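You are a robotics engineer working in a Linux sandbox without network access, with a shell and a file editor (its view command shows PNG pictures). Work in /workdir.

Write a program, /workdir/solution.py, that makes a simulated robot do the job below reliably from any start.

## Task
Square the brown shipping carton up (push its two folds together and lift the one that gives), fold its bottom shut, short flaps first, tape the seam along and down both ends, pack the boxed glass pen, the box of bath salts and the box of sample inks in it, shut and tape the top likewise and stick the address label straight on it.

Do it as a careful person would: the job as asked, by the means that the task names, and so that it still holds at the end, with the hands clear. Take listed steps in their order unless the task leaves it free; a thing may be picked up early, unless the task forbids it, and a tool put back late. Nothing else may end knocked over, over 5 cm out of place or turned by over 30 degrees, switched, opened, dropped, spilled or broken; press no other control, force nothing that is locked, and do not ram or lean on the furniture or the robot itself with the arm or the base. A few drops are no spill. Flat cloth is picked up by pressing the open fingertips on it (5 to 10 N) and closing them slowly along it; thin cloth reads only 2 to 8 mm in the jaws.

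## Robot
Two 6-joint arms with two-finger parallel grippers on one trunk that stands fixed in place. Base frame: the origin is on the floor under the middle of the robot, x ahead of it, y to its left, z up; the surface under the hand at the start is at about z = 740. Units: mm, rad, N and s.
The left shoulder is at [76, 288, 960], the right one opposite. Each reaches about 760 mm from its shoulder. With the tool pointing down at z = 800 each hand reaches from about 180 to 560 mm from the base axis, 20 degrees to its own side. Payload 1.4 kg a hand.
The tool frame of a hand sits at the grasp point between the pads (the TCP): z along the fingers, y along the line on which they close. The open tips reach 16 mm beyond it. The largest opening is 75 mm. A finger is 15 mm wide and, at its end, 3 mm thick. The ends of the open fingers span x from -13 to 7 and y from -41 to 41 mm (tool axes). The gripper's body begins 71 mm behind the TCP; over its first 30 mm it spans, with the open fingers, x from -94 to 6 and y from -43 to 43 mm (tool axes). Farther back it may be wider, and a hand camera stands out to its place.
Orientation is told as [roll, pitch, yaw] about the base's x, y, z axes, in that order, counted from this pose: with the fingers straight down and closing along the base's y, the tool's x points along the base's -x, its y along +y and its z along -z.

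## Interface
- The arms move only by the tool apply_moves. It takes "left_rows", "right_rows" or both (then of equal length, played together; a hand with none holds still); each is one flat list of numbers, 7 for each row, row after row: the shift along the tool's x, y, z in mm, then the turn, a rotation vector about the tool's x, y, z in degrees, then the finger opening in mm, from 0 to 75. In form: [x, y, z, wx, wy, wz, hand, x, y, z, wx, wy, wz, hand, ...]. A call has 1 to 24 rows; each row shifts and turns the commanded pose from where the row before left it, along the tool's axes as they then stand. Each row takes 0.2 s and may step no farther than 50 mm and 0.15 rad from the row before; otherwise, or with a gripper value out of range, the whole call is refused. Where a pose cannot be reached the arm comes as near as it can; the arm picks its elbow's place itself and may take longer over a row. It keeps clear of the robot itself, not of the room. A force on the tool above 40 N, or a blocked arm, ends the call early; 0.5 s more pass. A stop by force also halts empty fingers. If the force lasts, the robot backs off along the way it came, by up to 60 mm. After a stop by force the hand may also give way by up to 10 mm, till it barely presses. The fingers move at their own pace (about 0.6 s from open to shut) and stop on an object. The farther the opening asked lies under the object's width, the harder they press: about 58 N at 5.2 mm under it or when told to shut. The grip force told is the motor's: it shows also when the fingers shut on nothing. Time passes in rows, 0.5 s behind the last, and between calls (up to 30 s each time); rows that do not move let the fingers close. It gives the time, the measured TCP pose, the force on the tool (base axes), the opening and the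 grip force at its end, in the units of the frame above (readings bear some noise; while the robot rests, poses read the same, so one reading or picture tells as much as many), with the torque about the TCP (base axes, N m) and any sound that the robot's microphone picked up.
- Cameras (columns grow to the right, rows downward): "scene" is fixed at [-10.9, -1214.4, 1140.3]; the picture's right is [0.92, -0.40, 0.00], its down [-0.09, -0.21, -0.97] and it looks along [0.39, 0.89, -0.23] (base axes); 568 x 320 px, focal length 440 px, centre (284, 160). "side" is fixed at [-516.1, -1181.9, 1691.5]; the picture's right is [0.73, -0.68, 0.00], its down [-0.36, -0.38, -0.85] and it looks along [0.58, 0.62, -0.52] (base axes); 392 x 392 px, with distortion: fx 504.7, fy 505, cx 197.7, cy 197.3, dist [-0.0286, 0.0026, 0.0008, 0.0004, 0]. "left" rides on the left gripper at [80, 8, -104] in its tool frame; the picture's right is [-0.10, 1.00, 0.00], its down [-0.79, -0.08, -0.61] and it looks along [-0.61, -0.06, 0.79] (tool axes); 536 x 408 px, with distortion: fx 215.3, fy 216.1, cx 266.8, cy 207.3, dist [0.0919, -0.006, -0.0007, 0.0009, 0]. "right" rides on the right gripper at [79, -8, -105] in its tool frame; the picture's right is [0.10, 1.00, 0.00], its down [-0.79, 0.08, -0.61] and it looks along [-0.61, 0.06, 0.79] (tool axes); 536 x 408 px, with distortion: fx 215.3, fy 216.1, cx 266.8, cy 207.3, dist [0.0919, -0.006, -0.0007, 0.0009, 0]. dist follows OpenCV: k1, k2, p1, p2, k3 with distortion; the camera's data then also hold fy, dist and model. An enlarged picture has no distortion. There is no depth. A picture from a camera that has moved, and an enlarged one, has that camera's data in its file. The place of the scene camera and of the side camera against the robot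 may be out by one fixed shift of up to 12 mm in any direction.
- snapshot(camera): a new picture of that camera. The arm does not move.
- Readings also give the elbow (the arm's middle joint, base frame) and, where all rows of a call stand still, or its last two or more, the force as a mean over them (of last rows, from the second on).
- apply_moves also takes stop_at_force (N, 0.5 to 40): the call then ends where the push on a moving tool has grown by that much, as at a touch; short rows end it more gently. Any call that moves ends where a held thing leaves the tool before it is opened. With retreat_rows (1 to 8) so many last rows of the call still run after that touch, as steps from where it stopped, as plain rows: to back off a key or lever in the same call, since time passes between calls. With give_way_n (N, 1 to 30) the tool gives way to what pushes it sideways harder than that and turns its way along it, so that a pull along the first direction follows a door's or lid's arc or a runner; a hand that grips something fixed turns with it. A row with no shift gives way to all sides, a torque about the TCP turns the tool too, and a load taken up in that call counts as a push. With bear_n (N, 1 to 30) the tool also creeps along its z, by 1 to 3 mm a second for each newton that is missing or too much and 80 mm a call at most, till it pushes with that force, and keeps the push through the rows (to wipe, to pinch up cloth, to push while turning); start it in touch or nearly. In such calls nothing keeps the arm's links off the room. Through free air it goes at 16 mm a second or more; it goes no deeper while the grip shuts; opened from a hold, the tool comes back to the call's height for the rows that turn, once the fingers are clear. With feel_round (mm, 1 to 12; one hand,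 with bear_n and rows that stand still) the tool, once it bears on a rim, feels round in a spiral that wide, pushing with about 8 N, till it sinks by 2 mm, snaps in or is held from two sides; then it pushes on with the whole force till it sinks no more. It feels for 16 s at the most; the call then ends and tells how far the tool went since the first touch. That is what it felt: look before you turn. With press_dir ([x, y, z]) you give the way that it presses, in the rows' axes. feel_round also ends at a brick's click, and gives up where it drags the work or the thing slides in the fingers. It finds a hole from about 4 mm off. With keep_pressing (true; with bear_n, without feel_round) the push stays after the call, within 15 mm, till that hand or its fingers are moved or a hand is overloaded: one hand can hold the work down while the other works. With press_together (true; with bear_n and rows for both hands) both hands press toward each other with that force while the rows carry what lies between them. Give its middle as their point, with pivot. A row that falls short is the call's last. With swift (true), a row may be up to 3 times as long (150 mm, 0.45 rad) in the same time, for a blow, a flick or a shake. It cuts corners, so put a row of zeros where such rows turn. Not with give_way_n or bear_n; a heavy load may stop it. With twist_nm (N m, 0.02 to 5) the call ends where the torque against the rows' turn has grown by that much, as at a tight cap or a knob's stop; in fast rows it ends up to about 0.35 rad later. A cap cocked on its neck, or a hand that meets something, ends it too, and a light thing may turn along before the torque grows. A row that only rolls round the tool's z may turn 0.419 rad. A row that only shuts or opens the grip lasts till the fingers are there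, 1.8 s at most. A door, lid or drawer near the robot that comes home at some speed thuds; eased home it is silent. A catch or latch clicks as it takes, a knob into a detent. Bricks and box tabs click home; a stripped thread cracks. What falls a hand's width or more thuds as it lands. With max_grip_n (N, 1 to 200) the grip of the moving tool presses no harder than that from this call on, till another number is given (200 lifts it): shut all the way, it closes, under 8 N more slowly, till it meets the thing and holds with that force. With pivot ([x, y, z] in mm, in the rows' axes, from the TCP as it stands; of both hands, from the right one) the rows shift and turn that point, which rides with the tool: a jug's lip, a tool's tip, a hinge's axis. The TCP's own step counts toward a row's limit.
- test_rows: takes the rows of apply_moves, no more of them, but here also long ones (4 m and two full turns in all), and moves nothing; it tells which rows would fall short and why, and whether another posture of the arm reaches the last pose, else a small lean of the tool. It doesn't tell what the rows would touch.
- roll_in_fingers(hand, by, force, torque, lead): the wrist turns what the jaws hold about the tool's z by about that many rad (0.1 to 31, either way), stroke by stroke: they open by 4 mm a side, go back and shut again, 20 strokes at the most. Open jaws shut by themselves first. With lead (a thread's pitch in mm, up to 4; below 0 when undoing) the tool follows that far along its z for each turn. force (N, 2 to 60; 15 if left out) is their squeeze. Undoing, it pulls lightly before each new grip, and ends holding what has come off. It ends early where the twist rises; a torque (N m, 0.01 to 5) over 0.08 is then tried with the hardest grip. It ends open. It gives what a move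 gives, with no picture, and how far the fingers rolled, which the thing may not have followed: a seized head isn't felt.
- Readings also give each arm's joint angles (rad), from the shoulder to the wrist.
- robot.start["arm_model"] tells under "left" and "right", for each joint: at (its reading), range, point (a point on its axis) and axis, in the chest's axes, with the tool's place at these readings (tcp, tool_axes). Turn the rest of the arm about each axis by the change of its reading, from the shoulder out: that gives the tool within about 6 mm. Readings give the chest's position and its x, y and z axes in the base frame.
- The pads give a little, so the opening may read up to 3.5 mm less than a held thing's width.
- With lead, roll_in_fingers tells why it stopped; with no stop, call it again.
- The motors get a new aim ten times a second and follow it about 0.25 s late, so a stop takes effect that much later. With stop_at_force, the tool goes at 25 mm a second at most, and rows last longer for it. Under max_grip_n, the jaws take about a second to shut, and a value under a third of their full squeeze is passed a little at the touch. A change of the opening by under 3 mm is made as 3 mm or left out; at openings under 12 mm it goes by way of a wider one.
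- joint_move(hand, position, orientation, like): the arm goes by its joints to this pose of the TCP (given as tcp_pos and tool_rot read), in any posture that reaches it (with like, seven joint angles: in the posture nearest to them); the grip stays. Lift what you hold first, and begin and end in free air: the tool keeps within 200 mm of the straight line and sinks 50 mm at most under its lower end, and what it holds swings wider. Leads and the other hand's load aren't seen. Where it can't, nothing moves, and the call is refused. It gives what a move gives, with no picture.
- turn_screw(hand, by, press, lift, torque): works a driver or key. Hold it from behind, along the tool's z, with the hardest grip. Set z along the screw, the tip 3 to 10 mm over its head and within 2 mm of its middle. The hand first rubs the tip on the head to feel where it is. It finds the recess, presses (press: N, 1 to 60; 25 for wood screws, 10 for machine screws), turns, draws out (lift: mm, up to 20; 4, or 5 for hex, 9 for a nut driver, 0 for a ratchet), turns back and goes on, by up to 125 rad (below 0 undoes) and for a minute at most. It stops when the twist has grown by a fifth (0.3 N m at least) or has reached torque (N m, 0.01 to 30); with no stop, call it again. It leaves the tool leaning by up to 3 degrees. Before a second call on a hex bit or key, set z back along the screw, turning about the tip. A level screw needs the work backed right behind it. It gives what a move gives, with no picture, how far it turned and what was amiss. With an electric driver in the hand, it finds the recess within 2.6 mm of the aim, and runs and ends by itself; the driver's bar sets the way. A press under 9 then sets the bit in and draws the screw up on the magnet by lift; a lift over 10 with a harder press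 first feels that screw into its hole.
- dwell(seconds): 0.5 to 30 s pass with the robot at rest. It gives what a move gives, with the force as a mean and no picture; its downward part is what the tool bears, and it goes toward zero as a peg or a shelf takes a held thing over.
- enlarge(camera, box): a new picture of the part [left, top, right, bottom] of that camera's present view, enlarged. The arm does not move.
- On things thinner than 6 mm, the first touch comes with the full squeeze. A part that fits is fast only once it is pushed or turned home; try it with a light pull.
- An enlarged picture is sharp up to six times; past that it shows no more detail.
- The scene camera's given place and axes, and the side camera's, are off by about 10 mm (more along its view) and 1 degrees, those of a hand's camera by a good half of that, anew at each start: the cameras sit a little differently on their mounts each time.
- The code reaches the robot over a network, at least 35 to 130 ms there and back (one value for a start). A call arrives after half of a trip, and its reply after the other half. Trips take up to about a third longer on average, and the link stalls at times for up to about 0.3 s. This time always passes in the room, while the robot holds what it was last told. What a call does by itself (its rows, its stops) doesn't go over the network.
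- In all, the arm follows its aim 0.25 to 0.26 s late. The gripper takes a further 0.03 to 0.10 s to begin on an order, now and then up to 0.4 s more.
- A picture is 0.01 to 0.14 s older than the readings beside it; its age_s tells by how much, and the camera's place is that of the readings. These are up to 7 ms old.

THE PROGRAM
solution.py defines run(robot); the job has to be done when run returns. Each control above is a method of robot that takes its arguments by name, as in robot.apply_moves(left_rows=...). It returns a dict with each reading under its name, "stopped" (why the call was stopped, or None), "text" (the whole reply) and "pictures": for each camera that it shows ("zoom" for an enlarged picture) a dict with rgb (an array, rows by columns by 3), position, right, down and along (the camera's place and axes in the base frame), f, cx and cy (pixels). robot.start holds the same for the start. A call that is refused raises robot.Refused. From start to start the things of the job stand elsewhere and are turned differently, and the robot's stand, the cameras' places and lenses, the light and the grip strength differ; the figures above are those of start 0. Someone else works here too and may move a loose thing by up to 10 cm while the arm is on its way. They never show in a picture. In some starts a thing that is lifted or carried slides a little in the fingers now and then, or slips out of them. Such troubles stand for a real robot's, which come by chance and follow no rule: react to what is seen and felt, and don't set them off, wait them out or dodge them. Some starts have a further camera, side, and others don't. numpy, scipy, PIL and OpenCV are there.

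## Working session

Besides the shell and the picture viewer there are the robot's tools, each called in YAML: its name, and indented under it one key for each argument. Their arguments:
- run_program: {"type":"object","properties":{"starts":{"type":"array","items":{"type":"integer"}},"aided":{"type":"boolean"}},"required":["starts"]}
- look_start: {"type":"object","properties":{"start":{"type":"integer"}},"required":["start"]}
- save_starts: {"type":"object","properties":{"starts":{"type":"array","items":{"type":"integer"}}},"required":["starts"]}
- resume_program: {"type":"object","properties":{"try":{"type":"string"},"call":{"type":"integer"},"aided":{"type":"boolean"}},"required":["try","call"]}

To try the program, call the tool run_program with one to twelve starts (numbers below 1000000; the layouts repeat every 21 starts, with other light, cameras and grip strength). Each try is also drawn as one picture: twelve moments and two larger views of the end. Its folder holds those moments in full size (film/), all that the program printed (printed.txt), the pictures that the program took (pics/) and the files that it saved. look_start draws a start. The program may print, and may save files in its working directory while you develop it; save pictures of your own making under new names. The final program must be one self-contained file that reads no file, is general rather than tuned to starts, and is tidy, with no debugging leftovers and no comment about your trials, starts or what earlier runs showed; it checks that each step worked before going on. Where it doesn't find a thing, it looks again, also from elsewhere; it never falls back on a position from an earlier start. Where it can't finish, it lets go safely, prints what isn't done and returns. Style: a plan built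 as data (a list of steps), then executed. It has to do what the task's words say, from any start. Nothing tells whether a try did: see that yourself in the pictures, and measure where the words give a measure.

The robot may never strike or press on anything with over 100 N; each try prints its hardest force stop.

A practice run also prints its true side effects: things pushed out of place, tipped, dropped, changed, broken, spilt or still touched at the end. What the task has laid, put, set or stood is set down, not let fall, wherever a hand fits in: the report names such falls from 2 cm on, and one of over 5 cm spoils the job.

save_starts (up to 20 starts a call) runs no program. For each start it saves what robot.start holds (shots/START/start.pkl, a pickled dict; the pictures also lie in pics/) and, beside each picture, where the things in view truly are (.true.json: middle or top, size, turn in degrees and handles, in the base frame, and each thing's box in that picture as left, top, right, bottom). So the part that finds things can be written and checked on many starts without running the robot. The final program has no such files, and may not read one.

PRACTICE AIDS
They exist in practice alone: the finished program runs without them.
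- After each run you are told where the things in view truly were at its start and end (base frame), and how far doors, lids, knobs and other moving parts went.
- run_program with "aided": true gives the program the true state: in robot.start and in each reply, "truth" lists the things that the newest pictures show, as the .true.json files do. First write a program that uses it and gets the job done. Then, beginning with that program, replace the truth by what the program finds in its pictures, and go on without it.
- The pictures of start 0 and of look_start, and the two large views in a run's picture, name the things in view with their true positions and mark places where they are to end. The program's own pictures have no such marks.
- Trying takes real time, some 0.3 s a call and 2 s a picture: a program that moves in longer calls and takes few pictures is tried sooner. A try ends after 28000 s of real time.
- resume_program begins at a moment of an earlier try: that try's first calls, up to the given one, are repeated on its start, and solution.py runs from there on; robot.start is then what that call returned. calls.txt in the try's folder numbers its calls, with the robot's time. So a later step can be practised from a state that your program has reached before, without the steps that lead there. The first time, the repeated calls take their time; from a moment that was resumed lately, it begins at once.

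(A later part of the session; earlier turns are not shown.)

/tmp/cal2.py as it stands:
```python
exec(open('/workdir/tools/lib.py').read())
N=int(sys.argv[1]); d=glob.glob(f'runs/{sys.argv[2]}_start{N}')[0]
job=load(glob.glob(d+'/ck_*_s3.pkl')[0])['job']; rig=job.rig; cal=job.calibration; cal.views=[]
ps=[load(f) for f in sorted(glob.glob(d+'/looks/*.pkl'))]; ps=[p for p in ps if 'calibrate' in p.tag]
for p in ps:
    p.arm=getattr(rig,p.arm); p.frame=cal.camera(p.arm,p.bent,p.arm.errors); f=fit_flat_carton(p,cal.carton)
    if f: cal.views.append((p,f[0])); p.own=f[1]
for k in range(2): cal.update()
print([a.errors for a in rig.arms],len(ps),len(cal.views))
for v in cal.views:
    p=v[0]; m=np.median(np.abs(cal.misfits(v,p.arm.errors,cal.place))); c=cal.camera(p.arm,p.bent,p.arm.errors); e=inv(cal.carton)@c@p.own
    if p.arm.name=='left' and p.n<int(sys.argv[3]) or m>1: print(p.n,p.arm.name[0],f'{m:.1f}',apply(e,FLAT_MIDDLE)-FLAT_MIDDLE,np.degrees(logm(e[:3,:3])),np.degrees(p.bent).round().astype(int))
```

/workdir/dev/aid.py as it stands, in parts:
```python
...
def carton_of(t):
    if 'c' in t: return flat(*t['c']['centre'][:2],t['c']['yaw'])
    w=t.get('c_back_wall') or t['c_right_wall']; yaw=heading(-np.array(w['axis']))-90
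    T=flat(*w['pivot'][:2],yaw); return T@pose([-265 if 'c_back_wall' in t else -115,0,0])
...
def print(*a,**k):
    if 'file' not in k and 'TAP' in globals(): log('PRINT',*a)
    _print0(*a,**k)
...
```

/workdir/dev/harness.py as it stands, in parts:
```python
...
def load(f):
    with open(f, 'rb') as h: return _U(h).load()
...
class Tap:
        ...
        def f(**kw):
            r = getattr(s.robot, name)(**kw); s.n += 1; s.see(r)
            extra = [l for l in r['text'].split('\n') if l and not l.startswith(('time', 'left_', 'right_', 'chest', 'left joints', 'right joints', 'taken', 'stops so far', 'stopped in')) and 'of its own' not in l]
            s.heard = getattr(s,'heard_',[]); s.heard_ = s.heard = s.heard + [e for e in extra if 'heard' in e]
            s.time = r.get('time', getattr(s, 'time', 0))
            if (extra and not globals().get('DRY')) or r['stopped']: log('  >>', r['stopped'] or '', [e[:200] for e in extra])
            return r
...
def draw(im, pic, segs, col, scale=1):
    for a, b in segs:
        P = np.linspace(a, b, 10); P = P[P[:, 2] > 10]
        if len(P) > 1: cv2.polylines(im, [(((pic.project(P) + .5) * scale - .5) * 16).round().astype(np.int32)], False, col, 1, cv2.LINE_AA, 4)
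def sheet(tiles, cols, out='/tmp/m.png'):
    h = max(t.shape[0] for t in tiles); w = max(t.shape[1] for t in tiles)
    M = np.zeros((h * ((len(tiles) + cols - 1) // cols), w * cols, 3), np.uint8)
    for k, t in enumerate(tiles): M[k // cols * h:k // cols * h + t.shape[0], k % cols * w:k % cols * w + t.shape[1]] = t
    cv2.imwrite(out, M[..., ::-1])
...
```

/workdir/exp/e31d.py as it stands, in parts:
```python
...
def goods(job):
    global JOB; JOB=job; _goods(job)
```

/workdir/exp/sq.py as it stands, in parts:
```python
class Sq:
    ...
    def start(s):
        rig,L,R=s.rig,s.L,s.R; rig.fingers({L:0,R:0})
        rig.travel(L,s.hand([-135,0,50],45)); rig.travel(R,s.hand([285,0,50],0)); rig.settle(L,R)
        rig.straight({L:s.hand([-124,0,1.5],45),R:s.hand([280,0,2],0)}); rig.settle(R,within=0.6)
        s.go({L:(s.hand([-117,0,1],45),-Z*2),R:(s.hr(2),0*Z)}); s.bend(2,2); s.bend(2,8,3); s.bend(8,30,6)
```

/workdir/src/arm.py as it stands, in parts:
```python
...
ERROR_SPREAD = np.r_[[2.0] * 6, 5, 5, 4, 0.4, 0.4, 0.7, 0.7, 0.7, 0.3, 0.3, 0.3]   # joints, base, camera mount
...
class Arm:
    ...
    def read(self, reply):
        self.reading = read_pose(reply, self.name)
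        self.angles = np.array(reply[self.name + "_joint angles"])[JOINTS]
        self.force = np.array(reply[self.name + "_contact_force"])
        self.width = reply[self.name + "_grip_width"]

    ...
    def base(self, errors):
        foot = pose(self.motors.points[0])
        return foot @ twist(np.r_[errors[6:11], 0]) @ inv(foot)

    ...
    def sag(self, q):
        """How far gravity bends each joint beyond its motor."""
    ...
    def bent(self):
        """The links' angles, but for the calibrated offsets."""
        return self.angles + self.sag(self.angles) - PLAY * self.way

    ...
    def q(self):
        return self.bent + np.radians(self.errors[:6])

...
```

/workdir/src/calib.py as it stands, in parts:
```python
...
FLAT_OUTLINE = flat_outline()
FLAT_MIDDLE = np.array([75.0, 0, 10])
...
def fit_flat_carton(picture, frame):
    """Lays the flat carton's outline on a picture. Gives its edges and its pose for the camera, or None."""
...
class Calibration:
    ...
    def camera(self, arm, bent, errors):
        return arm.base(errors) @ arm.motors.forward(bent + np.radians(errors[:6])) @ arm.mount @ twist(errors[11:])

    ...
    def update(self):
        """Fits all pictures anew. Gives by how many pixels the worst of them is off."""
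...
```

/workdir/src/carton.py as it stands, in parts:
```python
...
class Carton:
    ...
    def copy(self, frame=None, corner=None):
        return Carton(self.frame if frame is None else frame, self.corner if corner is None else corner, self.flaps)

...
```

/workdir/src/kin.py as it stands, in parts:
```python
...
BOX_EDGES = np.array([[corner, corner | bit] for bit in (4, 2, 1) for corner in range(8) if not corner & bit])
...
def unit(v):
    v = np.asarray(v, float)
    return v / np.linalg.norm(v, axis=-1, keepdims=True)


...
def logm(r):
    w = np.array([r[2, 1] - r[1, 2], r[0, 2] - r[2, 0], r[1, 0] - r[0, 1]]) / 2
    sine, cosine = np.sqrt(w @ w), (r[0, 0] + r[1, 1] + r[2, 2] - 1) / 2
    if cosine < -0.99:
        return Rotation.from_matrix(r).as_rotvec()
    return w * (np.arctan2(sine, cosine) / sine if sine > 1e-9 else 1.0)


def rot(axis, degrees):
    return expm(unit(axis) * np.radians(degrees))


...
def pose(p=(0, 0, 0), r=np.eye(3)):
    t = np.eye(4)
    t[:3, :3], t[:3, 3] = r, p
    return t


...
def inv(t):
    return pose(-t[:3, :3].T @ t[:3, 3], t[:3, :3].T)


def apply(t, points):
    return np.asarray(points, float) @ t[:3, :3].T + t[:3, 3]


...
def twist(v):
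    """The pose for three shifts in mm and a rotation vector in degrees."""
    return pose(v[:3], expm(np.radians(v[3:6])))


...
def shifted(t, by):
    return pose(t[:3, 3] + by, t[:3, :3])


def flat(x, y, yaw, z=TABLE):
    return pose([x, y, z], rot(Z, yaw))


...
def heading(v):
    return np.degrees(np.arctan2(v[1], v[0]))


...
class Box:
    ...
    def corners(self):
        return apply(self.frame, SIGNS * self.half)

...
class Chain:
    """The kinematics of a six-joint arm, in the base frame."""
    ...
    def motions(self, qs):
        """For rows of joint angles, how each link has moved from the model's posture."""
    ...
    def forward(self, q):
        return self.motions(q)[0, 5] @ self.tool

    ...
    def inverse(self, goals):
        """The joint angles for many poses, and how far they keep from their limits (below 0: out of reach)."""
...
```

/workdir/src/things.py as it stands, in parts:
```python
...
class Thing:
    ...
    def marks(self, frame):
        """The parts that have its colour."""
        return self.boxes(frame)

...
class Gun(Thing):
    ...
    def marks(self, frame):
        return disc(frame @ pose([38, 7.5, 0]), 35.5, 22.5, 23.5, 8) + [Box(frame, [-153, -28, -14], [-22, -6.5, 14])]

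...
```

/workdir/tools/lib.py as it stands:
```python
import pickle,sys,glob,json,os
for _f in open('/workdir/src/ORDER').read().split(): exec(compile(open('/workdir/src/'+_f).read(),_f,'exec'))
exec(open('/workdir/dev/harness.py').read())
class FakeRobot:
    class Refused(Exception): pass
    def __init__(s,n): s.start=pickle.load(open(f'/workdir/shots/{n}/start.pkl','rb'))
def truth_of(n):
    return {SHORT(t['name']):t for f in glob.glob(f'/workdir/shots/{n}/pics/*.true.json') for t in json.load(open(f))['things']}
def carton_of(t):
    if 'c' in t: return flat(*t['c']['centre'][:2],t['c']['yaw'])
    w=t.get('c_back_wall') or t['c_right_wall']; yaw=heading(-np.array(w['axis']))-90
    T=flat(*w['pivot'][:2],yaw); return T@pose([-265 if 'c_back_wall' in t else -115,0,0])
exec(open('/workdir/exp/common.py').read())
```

```bash
cd /workdir && cat >> /tmp/cal2.py <<'E'
print()
for p in ps:
    if p.n in (25,35,38,43,52,77,81,92,100,109,135,9):
        a=p.arm; e=inv(a.motors.forward(p.bent-a.sag(p.bent)))@p.read; print(p.n,e[:3,3],np.degrees(logm(e[:3,:3])))
E
python3 /tmp/cal2.py 12 058 0 | tail -12; grep -E "^(36|37|51|76|8) " runs/058_start12/trace.txt | cut -c1-150; grep ">>" runs/058_start12/log.txt | head -5
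```

```text
9 [  78.9   -6.6 -104.7] [-30.6 -27.7  81.1]
25 [  79.8    7.1 -105.2] [-28.4 -31.3  91.8]
35 [  79.3    8.4 -105. ] [-28.4 -31.5  91.9]
38 [  78.1    7.  -106.1] [-28.5 -31.3  91.5]
43 [  79.2    8.1 -105.3] [-28.4 -31.4  91.8]
52 [  76.8    8.8 -105.2] [-28.7 -31.3  91.5]
77 [  79.3    6.8 -104.5] [-28.5 -31.3  91.8]
81 [  78.4    8.  -105.8] [-28.5 -31.5  91.9]
92 [  78.2    6.7 -105.7] [-28.5 -31.3  91.6]
100 [  81.     7.6 -105.4] [-28.4 -31.3  91.7]
109 [  78.1    6.5 -106.6] [-28.5 -31.5  91.5]
135 [  82.1    4.3 -104. ] [-28.  -31.7  91.3]
8 10s +1.6 work>calibrate>travel | r [ 280 -343  982] e[-0.4  0.8  2. ] 0.2d L0.0 F[0 4 2] w75 
36 79s +3.4 work>calibrate>travel | l [ 395 -100  906] e[-74.5 -23.7 -33. ] 40.1d L0.0 F[-13   8  -2] w75 
37 80s +1.3 work>calibrate>travel | l [469 -75 941] e[0.1 1.  1.4] 0.2d L0.0 F[ 5 -2  1] w75 
51 112s +3.1 work>calibrate>travel | l [ 422 -140  905] e[ 0.1 -1.6  4.2] 1.0d L0.0 F[ 6 -4  1] w75 
76 169s +1.9 work>calibrate>travel | l [ 472 -100  956] e[-0.1  0.1  2.3] 0.7d L0.0 F[ 6 -2  1] w75 
```

```bash
cd /workdir && cat >> /tmp/cal2.py <<'E'
tiles=[]
for p in ps:
    if p.n in (38,100):
        im=cv2.resize(p.rgb.astype(np.uint8),None,fx=1.3,fy=1.3); draw(im,p,apply(p.own,FLAT_OUTLINE),(255,0,0),1.3); draw(im,p,apply(inv(cal.camera(p.arm,p.bent,p.arm.errors))@cal.carton,FLAT_OUTLINE),(0,0,255),1.3); tiles.append(im)
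sheet(tiles,2)
E
python3 /tmp/cal2.py 12 058 0 >/dev/null
```

```text
(no output)
```

View /tmp/m.png

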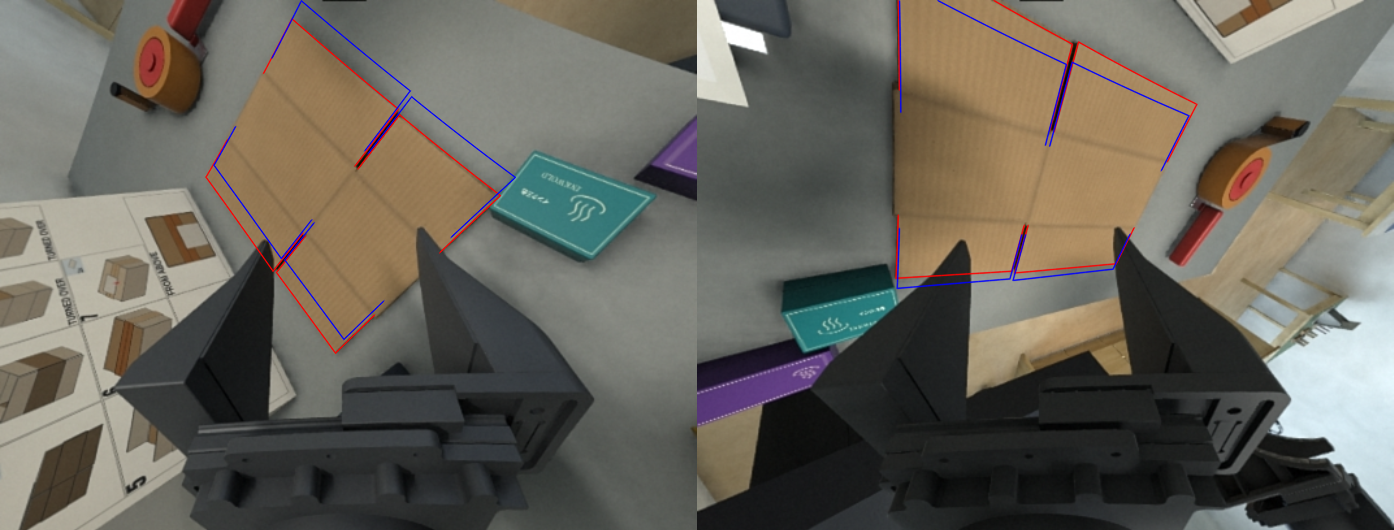

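```bash
cd /workdir && cat > /tmp/cal3.py <<'E'
exec(open('/tmp/cal2.py').read().split("for k in range(2)")[0])
from scipy.optimize import least_squares
a=rig.left; V=[p for p,_ in cal.views if p.arm is a]
def res(x,extra):
    r=[]
    for p in V:
        c=cal.camera(a,p.bent+extra(x[20:],p),x[:17]); e=inv(flat(*x[17:20]))@c@p.own
        r.append(np.r_[apply(e,FLAT_MIDDLE)-FLAT_MIDDLE,np.degrees(logm(e[:3,:3]))/0.25])
    return np.array(r)
for name,n,extra in (('plain',0,lambda y,p:0),('gain',6,lambda y,p:0.01*y*(p.bent-1)),('sin',12,lambda y,p:0.01*(y[:6]*np.sin(p.bent)+y[6:]*np.cos(p.bent)))):
    x0=np.r_[a.errors,cal.place,np.zeros(n)]
    s=least_squares(lambda x:np.r_[res(x,extra).ravel(),x[:17]/ERROR_SPREAD,x[20:]/3,(x[17:20]-cal.place)/[10,10,1]],x0); r=res(s.x,extra)
    print(name,s.x,'rms',np.sqrt((r**2).mean(0)),'max',np.abs(r).max(0))
    if name=='plain': print(*[f'{p.n}:{q[:3]}' for p,q in zip(V,r) if np.abs(q).max()>4])
E
python3 /tmp/cal3.py 12 058 0
```

```text
plain [  -1.1    0.6   -0.3    6.1    0.     0.3    0.5    1.4   -3.4   -0.9   -0.4    0.4   -3.5    6.4    0.2   -0.1   -0.3  485.8 -202.1  -92. ] rms [2.6 5.4 2.8 1.4 1.  1.5] max [ 7.3 14.1  7.6  5.   3.7  3.6]
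23:[ 1.5 -9.6 -2.9] 32:[ 5.1 -2.8 -1.6] 35:[-1.1 -0.   4.9] 38:[-3.2 13.6 -0.2] 52:[-1.6 11.8  1.7] 77:[-0.6  9.7  0.8] 81:[-1.1 -3.4 -5.8] 83:[ 3.7 -6.4 -2.9] 86:[ 3.4 -4.6 -1.9] 92:[-2.8 14.1  0.1] 100:[-1.1  7.7 -1.1] 133:[-3.3  0.4  4.3] 135:[ 7.3 -0.8  7.6]
gain [  -1.2    3.3   -2.     5.6    0.2    0.5    0.1    2.     2.2   -1.4   -0.8    0.4   -1.4    2.     0.    -0.1   -0.2  487.4 -204.7  -92.    -2.7   -1.7   -0.2    0.4   -0.7    0.1] rms [3.  4.6 2.4 1.8 1.1 1.8] max [ 9.1 11.4  7.7  5.2  3.1  5.8]
sin [   0.1    3.2   -1.2    4.5   -1.1    0.4   -0.1    1.7    0.7   -1.2   -0.7    0.2   -1.     1.4    0.1   -0.1   -0.2  488.5 -203.5  -91.8   -3.8   -0.3   -2.2    1.8    2.2    0.3    0.9    0.7   -1.     1.7    0.7
    0.1] rms [2.9 4.  2.3 1.6 1.2 1.8] max [7.7 9.1 8.3 5.6 3.5 5.5]
```

```bash
cd /workdir && cat > /tmp/cal4.py <<'E'
exec(open('/tmp/cal2.py').read().split("for k in range(2)")[0])
from scipy.optimize import least_squares
a=getattr(rig,sys.argv[3]); V=[p for p,_ in cal.views if p.arm is a]; m=a.motors
def res(x,pts):
    ch=Chain(m.q0,m.points+pts[:6],m.spins,shifted(m.tool,pts[6]),m.low,m.high); r=[]
    for p in V:
        c=a.base(x)@ch.forward(p.bent+np.radians(x[:6]))@a.mount@twist(x[11:17]); e=inv(flat(*x[17:20]))@c@p.own
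        r.append(np.r_[apply(e,FLAT_MIDDLE)-FLAT_MIDDLE,np.degrees(logm(e[:3,:3]))/0.25])
    return np.array(r)
for name,sp,ps_ in (('mount',np.r_[ERROR_SPREAD[:11],[20]*3,[3]*3],.001),('joints',np.r_[[10]*6,ERROR_SPREAD[6:]],.001),('base',np.r_[ERROR_SPREAD[:6],50,50,50,5,5,ERROR_SPREAD[11:]],.001),('links',ERROR_SPREAD,10)):
    x0=np.r_[a.errors,cal.place,np.zeros(21)]
    s=least_squares(lambda x:np.r_[res(x,x[20:].reshape(7,3)).ravel(),x[:17]/sp,x[20:]/ps_,(x[17:20]-cal.place)/[10,10,1]],x0); r=res(s.x,s.x[20:].reshape(7,3))
    print(name,s.x[:20],s.x[20:].round() if ps_>1 else '','rms',np.sqrt((r**2).mean(0)))
E
python3 /tmp/cal4.py 12 058 left
```

```text
mount [  -1.2    0.1   -0.1    5.8   -0.     0.1   -0.     2.     2.    -0.5   -0.1    0.    -6.    12.     0.2    0.    -0.4  488.  -204.7  -92. ]  rms [2.9 4.9 2.9 1.6 1.  1.5]
joints [  -1.3    0.6   -0.3    6.1    0.     0.3    0.3    1.2   -3.6   -0.9   -0.4    0.4   -3.5    6.4    0.2   -0.1   -0.3  486.7 -201.3  -91.9]  rms [2.6 5.4 2.8 1.4 1.  1.5]
base [  -0.7    0.7   -0.3    6.1    0.     0.3    6.2    9.5   -3.9   -1.1   -0.5    0.4   -3.5    6.2    0.2   -0.1   -0.3  487.6 -197.   -92.4]  rms [2.6 5.4 2.8 1.4 1.1 1.5]
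links [  -1.     0.     2.3    3.7    0.1    0.4   -0.5    1.8    3.3   -0.7   -0.1    0.    -0.     0.     0.2   -0.2   -0.2  489.7 -203.9  -92.2] [ 0. -9.  0. -2.  2.  8. -4.  3.  5. -2.  2. 12.  2.  2.  2.  1.  4. -0.  3.  3. -7.] rms [2.6 4.5 2.3 1.5 1.  1.4]
```

```bash
cd /workdir && cat > /tmp/cal5.py <<'E'
exec(open('/tmp/cal2.py').read().split("for k in range(2)")[0])
C=carton_of(truth_of(N%21))
for a in rig.arms[:1]:
  for p in [p for p,_ in cal.views if p.arm is a][:19]:
    T=C@inv(p.own)@inv(a.mount); q,_=a.motors.inverse(T); M=a.motors.forward(p.bent)
    print(p.n,np.degrees(p.bent).round().astype(int),'dq',np.degrees(q[0]-p.bent),'dp',T[:3,3]-M[:3,3],'dr',np.degrees(logm(T[:3,:3]@M[:3,:3].T)))
E
python3 /tmp/cal5.py 12 058 | sed 's/  */ /g'
```

```text
23 [46 51 56 41 75 63] dq [ -3. 7.3 -12.9 11.7 -2.3 -2.3] dp [ 17.2 18.6 -11.1] dr [ 3.2 4.6 -0. ]
25 [ 56 51 68 20 94 105] dq [-2.6 2.7 -3.9 5.9 -1.8 -1.7] dp [ 14.6 18.4 -17.9] dr [3.7 3.1 0.1]
27 [58 49 66 27 98 67] dq [-2.7 2.5 -3.5 5.9 -1.8 -1.6] dp [ 13.9 21.2 -15.1] dr [3.9 3.2 0.3]
29 [ 57 46 58 38 101 -92] dq [-2.3 3. -4.5 6.2 -1.5 -1.8] dp [ 12.8 17.3 -15.3] dr [4. 3. 0.]
32 [ 49 27 127 -39 78 94] dq [-3.3 2.7 -3.2 5.9 -2.9 -1.1] dp [ 18.3 11.7 -22.1] dr [3.5 3.8 0.2]
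35 [ 89 21 90 45 143 -57] dq [-4. -1.7 4.4 -1.9 -1.3 -5.8] dp [26.5 19.1 -9.6] dr [5.4 0.1 0.2]
38 [28 64 33 64 45 72] dq [ -0.4 10.3 -19.2 15.8 -1.1 -0.7] dp [-5.7 5.5 -6.1] dr [ 2.2 6.1 -0.4]
41 [ 72 36 104 -11 131 -91] dq [-3.4 1.6 -0.2 1.8 -2.3 -3.1] dp [ 22.5 15. -18.7] dr [5. 1.5 0.1]
43 [ 74 45 31 78 114 -12] dq [-2.5 -0.1 2. 2.7 -0.6 -2.1] dp [ 14.9 23. -10.8] dr [5.2 1.4 0.6]
45 [ 68 50 55 41 113 106] dq [-2.7 1.3 -0.9 3.8 -1.5 -2.1] dp [ 16.6 21.4 -17.7] dr [4.5 2.2 0.2]
47 [ 44 5 117 7 71 80] dq [-2.9 3.3 -1.8 4.2 -2.3 -1.4] dp [ 11.7 12.8 -21.3] dr [3.1 4.1 0.3]
50 [ 72 49 33 70 122 -59] dq [-3. 0.2 1. 2.6 -1.1 -2.8] dp [ 20. 21.5 -10.2] dr [4.9 1.7 0.4]
52 [35 66 32 56 47 52] dq [ -0.8 10.1 -18.7 16. -1.4 -1.4] dp [-3.6 9.3 -7.9] dr [ 2.9 5.8 -0.7]
55 [ 77 47 80 9 135 -74] dq [-3.3 0.5 1.1 1.1 -2.2 -3.5] dp [ 25.2 17.7 -15.1] dr [5. 1.2 0. ]
57 [ 77 47 80 9 135 -74] dq [-3.2 0.6 0.9 1.4 -1.9 -3.3] dp [ 24.4 17.4 -14.9] dr [5. 1.2 0.2]
77 [28 62 40 52 31 80] dq [ -0.5 10.3 -19.6 16.7 -1.1 -1.3] dp [ 0.9 4.5 -6.1] dr [ 2.3 6. -0.5]
79 [ 52 11 130 -20 79 100] dq [-3.5 3.1 -2. 4.1 -3.1 -1.5] dp [ 15.9 12.5 -23. ] dr [3.4 3.5 0.1]
81 [ 63 51 31 70 105 -6] dq [ -4.6 5.9 -12.1 10.6 -3.9 -4.3] dp [23.2 30.1 -4.3] dr [ 3.9 4.1 -0.8]
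83 [ 46 47 70 22 75 -82] dq [-2.3 4.1 -7.1 8.9 -1.2 -1.5] dp [ 11.9 17.9 -16.1] dr [3.9 3.9 0.4]
```

```bash
cd /workdir && cat > /tmp/cal6.py <<'E'
exec(open('/tmp/cal2.py').read().split("for k in range(2)")[0])
from scipy.optimize import least_squares
C=carton_of(truth_of(N%21)); print(C[:3,3],heading(C[:,0]))
a=rig.left
V=[p for p,_ in cal.views if p.arm is a]
for p in V[:19]:
    if p.n in (23,25,38,43,52,86):
        cam=C@inv(p.own); M=a.motors.forward(p.bent); links=a.motors.motions(p.bent)[0]; P=(links[:,:3,:3]@a.motors.points[...,None])[...,0]+links[:,:3,3]
        T=cam@inv(a.mount); D=T@inv(M)
        print(p.n,'J4 pt',P[3].round(),'moved',apply(D,P[3])-P[3],'tool z',M[:3,2].round(1),'eye',cam[:3,3].round(),'age/read',(inv(M)@p.read)[:3,3])
E
python3 /tmp/cal6.py 12 058 | sed 's/  */ /g'; python3 - <<'E'
import pickle,numpy as np
np.set_printoptions(precision=3,suppress=True,linewidth=200)
for n in (4,12):
    s=pickle.load(open(f'/workdir/shots/{n}/start.pkl','rb')); m=s['arm_model']['left']; print(np.array(m['point']).round(1).tolist(),m['at'],s['chest position'],s['pictures']['left']['f'],s['pictures']['left']['dist'])
E
```

```text
[ 494.9 -206.5 740. ] -93.43363036245051
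23 J4 pt [ 389. -47. 1110.] moved [33.5 7.1 -3.7] tool z [ 0.2 -0.6 -0.8] eye [ 331. -113. 988.] age/read [ 77.9 3.9 -109.4]
25 J4 pt [ 325. -87. 1058.] moved [24.3 6.4 -4.8] tool z [ 0.4 -0.5 -0.8] eye [ 311. -228. 951.] age/read [ 80.7 2.2 -110. ]
38 J4 pt [ 507. 61. 1109.] moved [12.2 -0.8 -5.2] tool z [-0.1 -0.7 -0.7] eye [ 427. -27. 1060.] age/read [ 81.4 5.1 -110. ]
43 J4 pt [ 182. -112. 1265.] moved [20.2 2. -6.5] tool z [ 0.5 -0.3 -0.8] eye [ 237. -27. 1112.] age/read [ 78.8 9.6 -108.2]
52 J4 pt [ 478. 4. 1090.] moved [15.1 0.1 -5.9] tool z [-0.1 -0.7 -0.7] eye [ 383. -47. 1005.] age/read [ 78.2 5.2 -108.8]
[[60.0, 300.0, -40.9], [76.9, 289.4, 0.0], [76.9, 289.4, 0.0], [144.2, 247.2, 251.8], [357.6, 113.4, 265.8], [391.4, 92.2, 192.0], [357.9, 112.9, 156.5]] [0.56008, 0.30543, 0.0, 1.44985, 1.38125, 1.56451, 0.55763] [0.1, 0.0, 960.1] 215.3 [ 0.092 -0.006 -0.001  0.001  0.   ]
[[60.0, 300.0, -40.9], [74.6, 286.4, 0.0], [74.6, 286.4, 0.0], [123.1, 241.4, 255.6], [306.0, 71.4, 291.3], [336.1, 43.6, 218.1], [307.8, 70.1, 182.0]] [0.74857, 0.25307, 0.0, 1.41581, 1.45299, 1.57621, 0.74316] [0.0, -0.1, 959.9] 215.3 [ 0.092 -0.006 -0.001  0.001  0.   ]
```

```bash
cd /workdir && cat > /tmp/cal7.py <<'E'
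exec(open('/tmp/cal2.py').read().split("for k in range(2)")[0])
C=carton_of(truth_of(N%21)); a=rig.left; tiles=[]
TT={}
for p in ps: TT.update(p.truth)
for p in [p for p,_ in cal.views if p.arm is a]:
    if p.n in (23,38):
        cam=C@inv(p.own); im=p.rgb.astype(np.uint8).copy(); print(p.n,{k:v['centre'] for k,v in p.truth.items() if k in('c','c_back_wall','c_left_wall','sample_inks')})
        for k,th in (('sample_inks',job.goods['inks']),('pen',job.goods['pen']),('red_tape_gun',job.gun),('address_label',job.label)):
            t=TT[k]; f=pose(t['centre'],rot(Z,t['yaw']+90*(k=='address_label')))
            for b in th.marks(f)[-1:]: draw(im,p,apply(inv(cam),b.corners()[BOX_EDGES]),(255,255,0))
        draw(im,p,apply(p.own,FLAT_OUTLINE),(255,0,0)); tiles.append(im)
sheet(tiles,2)
E
python3 /tmp/cal7.py 12 058
```

```text
23 {'sample_inks': [358.0, -44.0, 762.0], 'c_left_wall': [496.0, -167.0, 748.0], 'c_back_wall': [486.0, -356.0, 751.0], 'c': [494.0, -207.0, 742.0]}
38 {'sample_inks': [358.0, -44.0, 762.0], 'c_left_wall': [496.0, -167.0, 748.0], 'c_back_wall': [486.0, -356.0, 751.0], 'c': [494.0, -207.0, 742.0]}
```

View /tmp/m.png

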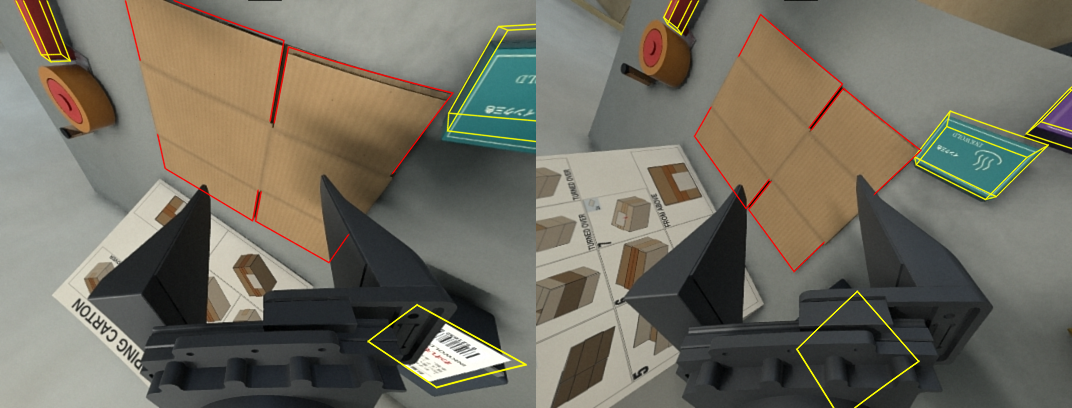

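```bash
cd /workdir && cat > /tmp/cal8.py <<'E'
exec(open('/tmp/cal2.py').read().split("for k in range(2)")[0])
from scipy.optimize import least_squares
a=rig.left; V=[p for p,_ in cal.views if p.arm is a]
def one(x,p,j,y):
    x=x.copy(); x[j]+=y; e=inv(flat(*x[17:20]))@cal.camera(a,p.bent,x[:17])@p.own
    return np.r_[apply(e,FLAT_MIDDLE)-FLAT_MIDDLE,np.degrees(logm(e[:3,:3]))/0.25]
for j in (0,1,2,3,4,5,6,7,8,9,10):
    def res(x,out=None):
        R=[]
        for p in V:
            r=one(x,p,j,0); g=(one(x,p,j,.1)-r)/.1; y=-r@g/(g@g+1e-2*(j<6)+1e-4); R.append(r+y*g)
            if out is not None: out.append(y)
        return np.array(R)
    s=least_squares(lambda x:np.r_[res(x).ravel(),x[:17]/ERROR_SPREAD,(x[17:20]-cal.place)/[10,10,1]],np.r_[a.errors,cal.place],max_nfev=6); o=[]; r=res(s.x,o)
    print(j,'rms',np.sqrt((r**2).mean(0)),(s.x[:11],np.array(o)) if np.sqrt((r**2).mean())<1.6 else '')
E
python3 /tmp/cal8.py 12 058 | sed 's/  */ /g'
```

```text
0 rms [2. 1.8 2.4 1.6 1. 1.7] 
1 rms [2.8 4.6 1.4 1.5 0.9 1.4] 
2 rms [2.8 3.5 1.6 1.5 1. 1.6] 
3 rms [2.9 3.1 1.4 1.8 1. 1.6] 
4 rms [1.9 3.5 2.8 1.4 1.7 1.2] 
5 rms [2.6 5.2 2.7 1.4 1. 1.6] 
6 rms [1.8 0.1 2.1 1.5 0.9 1.5] (array([ 0.9, -0. , 0.8, 5.3, 0. , 0.8, 0. , 3.4, -5.8, -0.6, -0.3]), array([30.8, 25.4, 26.3, 25.1, 27.8, 26.6, 3.6, 27.5, 26.4, 23.8, 25.9, 28.4, 6.6, 29.5, 29.2, 7.7, 25.4, 27.6, 30.1, 25.7, 28.6, 3.6, 27.4, 26.4, 12.9, 25.5, 28. , 17. , 21.1, 21.1, 26.4, 23.3]))
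7 rms [0.2 4.9 3. 1.4 1. 1.5] 
8 rms [2.6 4.7 0. 1.6 1. 1.4] 
9 rms [2.5 4.7 0.8 1.8 1. 1.3] 
10 rms [2.8 4.2 1.7 1.7 1.3 1.3] 
```

```bash
cd /workdir && cat > /tmp/cal9.py <<'E'
exec(open('/workdir/tools/lib.py').read())
for d in sorted(glob.glob('runs/05[78]_start*')):
    ck=glob.glob(d+'/ck_*_s3.pkl')
    if not ck: continue
    job=load(ck[0])['job']; rig=job.rig; cal=job.calibration; cal.views=[]; out=[]
    ps=[p for p in map(load,sorted(glob.glob(d+'/looks/*.pkl'))[:26]) if 'calibrate' in p.tag]
    for p in ps:
        p.arm=getattr(rig,p.arm); p.frame=cal.camera(p.arm,p.bent,p.arm.errors); f=fit_flat_carton(p,cal.carton)
        if f:
            e=inv(cal.carton)@p.frame@f[1]; out.append((np.linalg.norm(apply(e,FLAT_MIDDLE)-FLAT_MIDDLE),np.degrees(p.bent[1]),p.arm.name[0]))
    print(d[14:],'J4',*[a.errors[3].round(1) for a in rig.arms],'med',np.median([o[0] for o in out]).round(1),*[f'{o[2]}{o[0]:.0f}@{o[1]:.0f}' for o in out if o[0]>2.5 or o[1]>56])
E
python3 /tmp/cal9.py
```

```text
0 J4 6.0 -0.6 med 1.3 l5@24 r7@30 l5@14 l9@61 l5@-0
1 J4 -3.4 0.3 med 1.9 l11@23 r4@-31 l2@66 l3@53 l3@58
2 J4 -1.4 3.1 med 1.6 l9@18 l3@38 l3@12 l0@60 l2@61
3 J4 -0.1 -4.3 med 1.7 l5@15 r3@10 r4@-43 l4@3 l3@44
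4 J4 1.7 -2.3 med 1.2 r3@-52 l3@54 l1@58
10 J4 2.7 2.1 med 1.1 r3@7 r6@35 l1@58 l3@54 l2@56 l3@12
11 J4 -0.2 -6.3 med 1.6 r3@10 r10@-57 r4@7 l3@17 l1@62 l1@60
12 J4 5.6 0.0 med 6.2 r5@-64 l12@51 l6@51 l7@49 l6@46 l7@27 l9@21 l14@64 l8@36 l6@45 l7@50 l6@5 l7@49 l13@66 l9@47
5 J4 0.8 -0.3 med 1.5 l12@17 r3@29 r3@30 l3@19 l1@58 l1@71 l6@20 l3@16
6 J4 -0.5 1.7 med 1.4 l5@16 r3@-37 l4@2 l1@57 l5@63
7 J4 -1.7 -1.2 med 1.7 r4@16 r3@-58 r3@-20 r6@-14 r3@36 l1@60 l3@52 l2@58
8 J4 -0.9 -2.9 med 1.6 l1@59 l1@61
9 J4 -4.4 -0.1 med 1.9 r6@12 r3@47 l10@60 l3@51 l3@16
```

```bash
cd /workdir && cat > /tmp/cal4.py <<'E'
exec(open('/tmp/cal2.py').read().split("for k in range(2)")[0])
from scipy.optimize import least_squares
a=getattr(rig,sys.argv[3]); V=[p for p,_ in cal.views if p.arm is a]; m=a.motors
def res(x,pts,sp,rd):
    ch=Chain(m.q0,m.points+pts[:6],unit(m.spins+np.radians(sp)),shifted(m.tool,pts[6]),m.low,m.high); r=[]
    for p in V:
        c=a.base(x)@ch.forward(p.bent+np.radians(x[:6]))@a.mount@twist(x[11:17]); e=inv(flat(*x[17:20]))@c@p.own
        r.append(np.r_[apply(e,FLAT_MIDDLE)-FLAT_MIDDLE,np.degrees(logm(e[:3,:3]))/0.25])
    return np.array(r)
for name,ps_,ss in (('spins',.01,3),('both',40,3),('links40',40,.01)):
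    x0=np.r_[a.errors,cal.place,np.zeros(39)]; f=lambda x:res(x,x[20:41].reshape(7,3),x[41:].reshape(6,3),0)
    s=least_squares(lambda x:np.r_[f(x).ravel(),x[:17]/ERROR_SPREAD,x[20:41]/ps_,x[41:]/ss,(x[17:20]-cal.place)/[10,10,1]],x0,x_scale='jac',max_nfev=30); r=f(s.x)
    print(name,s.x[:6],s.x[20:41].round() if ps_>1 else '',s.x[41:] if ss>1 else '','rms',np.sqrt((r**2).mean(0)))
E
python3 /tmp/cal4.py 12 058 left | sed 's/  */ /g'; grep -E "^(2[0-9]|3[0-9]) " runs/058_start12/trace.txt | grep -v look | cut -c1-120
```

```text
spins [-1.8 0.1 -0.2 5.6 -0.3 0.2] [ 0.8 -0.2 0. 0.2 -0.2 -1.1 -0.9 0.8 -0.4 -0.7 0.6 -0.5 -0.5 -0.6 -0.3 0.9 0.2 0. ] rms [1.8 3.7 2.5 1.7 1.1 1.7]
both [-1.4 1.1 1.7 2.2 -1.3 0.6] [11. -7. 0. -1. 1. -1. -6. 5. 1. -7. 6. 16. -2. -1. 12. -5. 12. -0. -4. 12. 11.] [ 1.6 0.2 0. -0.3 0.3 -0.3 -1. 0.9 0.5 -0.6 0.5 0.3 -0.7 -0.7 -0.1 -0.3 -0.3 -0. ] rms [1.8 3.5 2.4 1.5 1.1 1.3]
links40 [-0.8 1.3 2.1 2.6 0. 0.5] [ 1. -3. 0. -5. 5. 11. -11. 10. 10. -9. 9. 22. 5. 6. 11. -3. 15. 0. -1. 14. 3.] rms [2.5 4.4 2.3 1.5 1. 1.4]
21 42s +2.3 calibrate>park>travel | r [ 275 -391  993] e[-2.   0.3  1.1] 0.4d L0.0 F[ 1 -2  3] w75 
22 46s +2.2 work>calibrate>travel | l [ 403 -187  897] e[-1.6  0.  -0.1] 0.3d L0.0 F[1 0 0] w75 
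24 48s +1.3 work>calibrate>travel | l [ 401 -249  869] e[-0.1  2.7 -8.5] 1.0d L0.0 F[ 5 -6  0] w75 
26 50s +1.3 work>calibrate>travel | l [ 374 -226  870] e[-0.9  1.6 -8. ] 0.9d L0.0 F[ 0  0 -2] w75 
28 56s +3.4 work>calibrate>travel | l [ 460 -169  944] e[-3.3 -1.7 -5.6] 0.7d L0.0 F[-4  5 -2] w75 
30 62s +3.6 work>calibrate>travel | l [ 404 -114  881] e[61.6 17.4 -3.2] 32.9d L0.0 F[ 5 -6 -3] w75 
31 64s +1.2 work>calibrate>travel | l [ 342 -132  883] e[-0.6 -0.2 -0.5] 0.2d L0.0 F[ 2 -2  2] w75 
33 70s +3.4 work>calibrate>travel | l [243 -95 953] e[ -2.9 -13.8 -64. ] 52.8d L0.0 F[0 4 0] w75 
34 72s +1.5 work>calibrate>travel | l [ 246  -81 1015] e[ 0.3  0.3 -1.4] 0.3d L0.0 F[ 1 -1  2] w75 
36 79s +3.4 work>calibrate>travel | l [ 395 -100  906] e[-74.5 -23.7 -33. ] 40.1d L0.0 F[-13   8  -2] w75 
37 80s +1.3 work>calibrate>travel | l [469 -75 941] e[0.1 1.  1.4] 0.2d L0.0 F[ 5 -2  1] w75 
39 87s +3.4 work>calibrate>travel | l [ 407 -162  874] e[ 43.9 -25.4 -22.4] 59.3d L0.0 F[ 3 -5 -1] w75 
```

```bash
cd /workdir && cat > /tmp/cal8.py <<'E'
exec(open('/tmp/cal2.py').read().split("for k in range(2)")[0])
import itertools
a=rig.left; V=[p for p,_ in cal.views if p.arm is a]
def one(x,p):
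    e=inv(flat(*x[17:20]))@cal.camera(a,p.bent,x[:17])@p.own
    return np.r_[apply(e,FLAT_MIDDLE)-FLAT_MIDDLE,np.degrees(logm(e[:3,:3]))/0.25]
x0=np.r_[a.errors,cal.place]; R=np.array([one(x0,p) for p in V]); J=np.array([[(one(x0+.01*s,p)-r)/.01 for s in np.eye(20)] for p,r in zip(V,R)]).transpose(0,2,1)
out=[]
for js in list(itertools.combinations(range(6),2))+list(itertools.combinations(range(6),3)):
    G=J[:,:,list(js)]; pinv=np.linalg.pinv(G,rcond=1e-3); P=np.eye(6)-G@pinv
    A=np.vstack([(P@J).reshape(-1,20),np.diag(1/np.r_[ERROR_SPREAD,10,10,1])]); b=np.r_[(P@R[...,None]).ravel(),np.r_[x0[:17]/ERROR_SPREAD,0,0,0]]
    d=-np.linalg.lstsq(A,b,rcond=None)[0]; r=(P@(R+J@d)[...,None])[...,0]; y=-(pinv@(R+J@d)[...,None])[...,0]
    out.append((np.sqrt((r**2).sum()/len(V)/(6-len(js))),js,(x0+d)[list(js)]+y,x0+d))
out.sort(key=lambda o:o[0]); print([(round(o[0],2),o[1]) for o in out[:8]])
for o in ([o for o in out if len(o[1])==2][0],): print(o[1],o[3][:11]); print(o[2].T)
print(np.degrees([p.bent for p in V]).round().astype(int).T[[0,1,4]])
E
python3 /tmp/cal8.py 12 058 | sed 's/  */ /g'
```

```text
[(np.float64(1.19), (0, 1, 2)), (np.float64(1.24), (0, 2, 3)), (np.float64(1.25), (0, 1, 3)), (np.float64(1.29), (0, 3)), (np.float64(1.3), (0, 2)), (np.float64(1.32), (0, 3, 4)), (np.float64(1.36), (0, 2, 4)), (np.float64(1.38), (0, 3, 5))]
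(0, 3) [ 0. -0.5 0.7 0. -0.6 0. 0.8 0.1 -9.2 -0.5 -0.5]
[[-2.2 -1.8 -1.9 -1.5 -2.1 -1.7 -0.7 -1.8 -1.7 -1.8 -2. -1.8 -0.7 -1.8 -1.8 -0.9 -1.9 -1.7 -2. -1.8 -1.8 -0.6 -1.7 -1.9 -1.1 -1.9 -1.8 -1.4 -1.6 -1.6 -1.6 -2.2]
 [ 5.4 5.5 5.5 5.5 5.4 5.6 7.2 5.9 5.6 5.6 5.5 5.5 7.1 5.7 5.7 7.1 5.4 5.4 5.7 5.7 5.8 7.2 5.7 5.4 6.7 5.4 5.4 6.3 5.7 5.6 5.4 7. ]]
[[ 46 56 58 57 49 89 28 72 74 68 44 72 35 77 77 28 52 63 46 29 72 31 79 45 42 43 85 26 55 55 85 42]
 [ 51 51 49 46 27 21 64 36 45 50 5 49 66 47 47 62 11 51 47 43 44 66 37 11 58 6 27 58 49 49 19 41]
 [ 75 94 98 101 78 143 45 131 114 113 71 122 47 135 135 31 79 105 75 39 125 43 138 73 71 66 144 31 81 81 141 77]]
```

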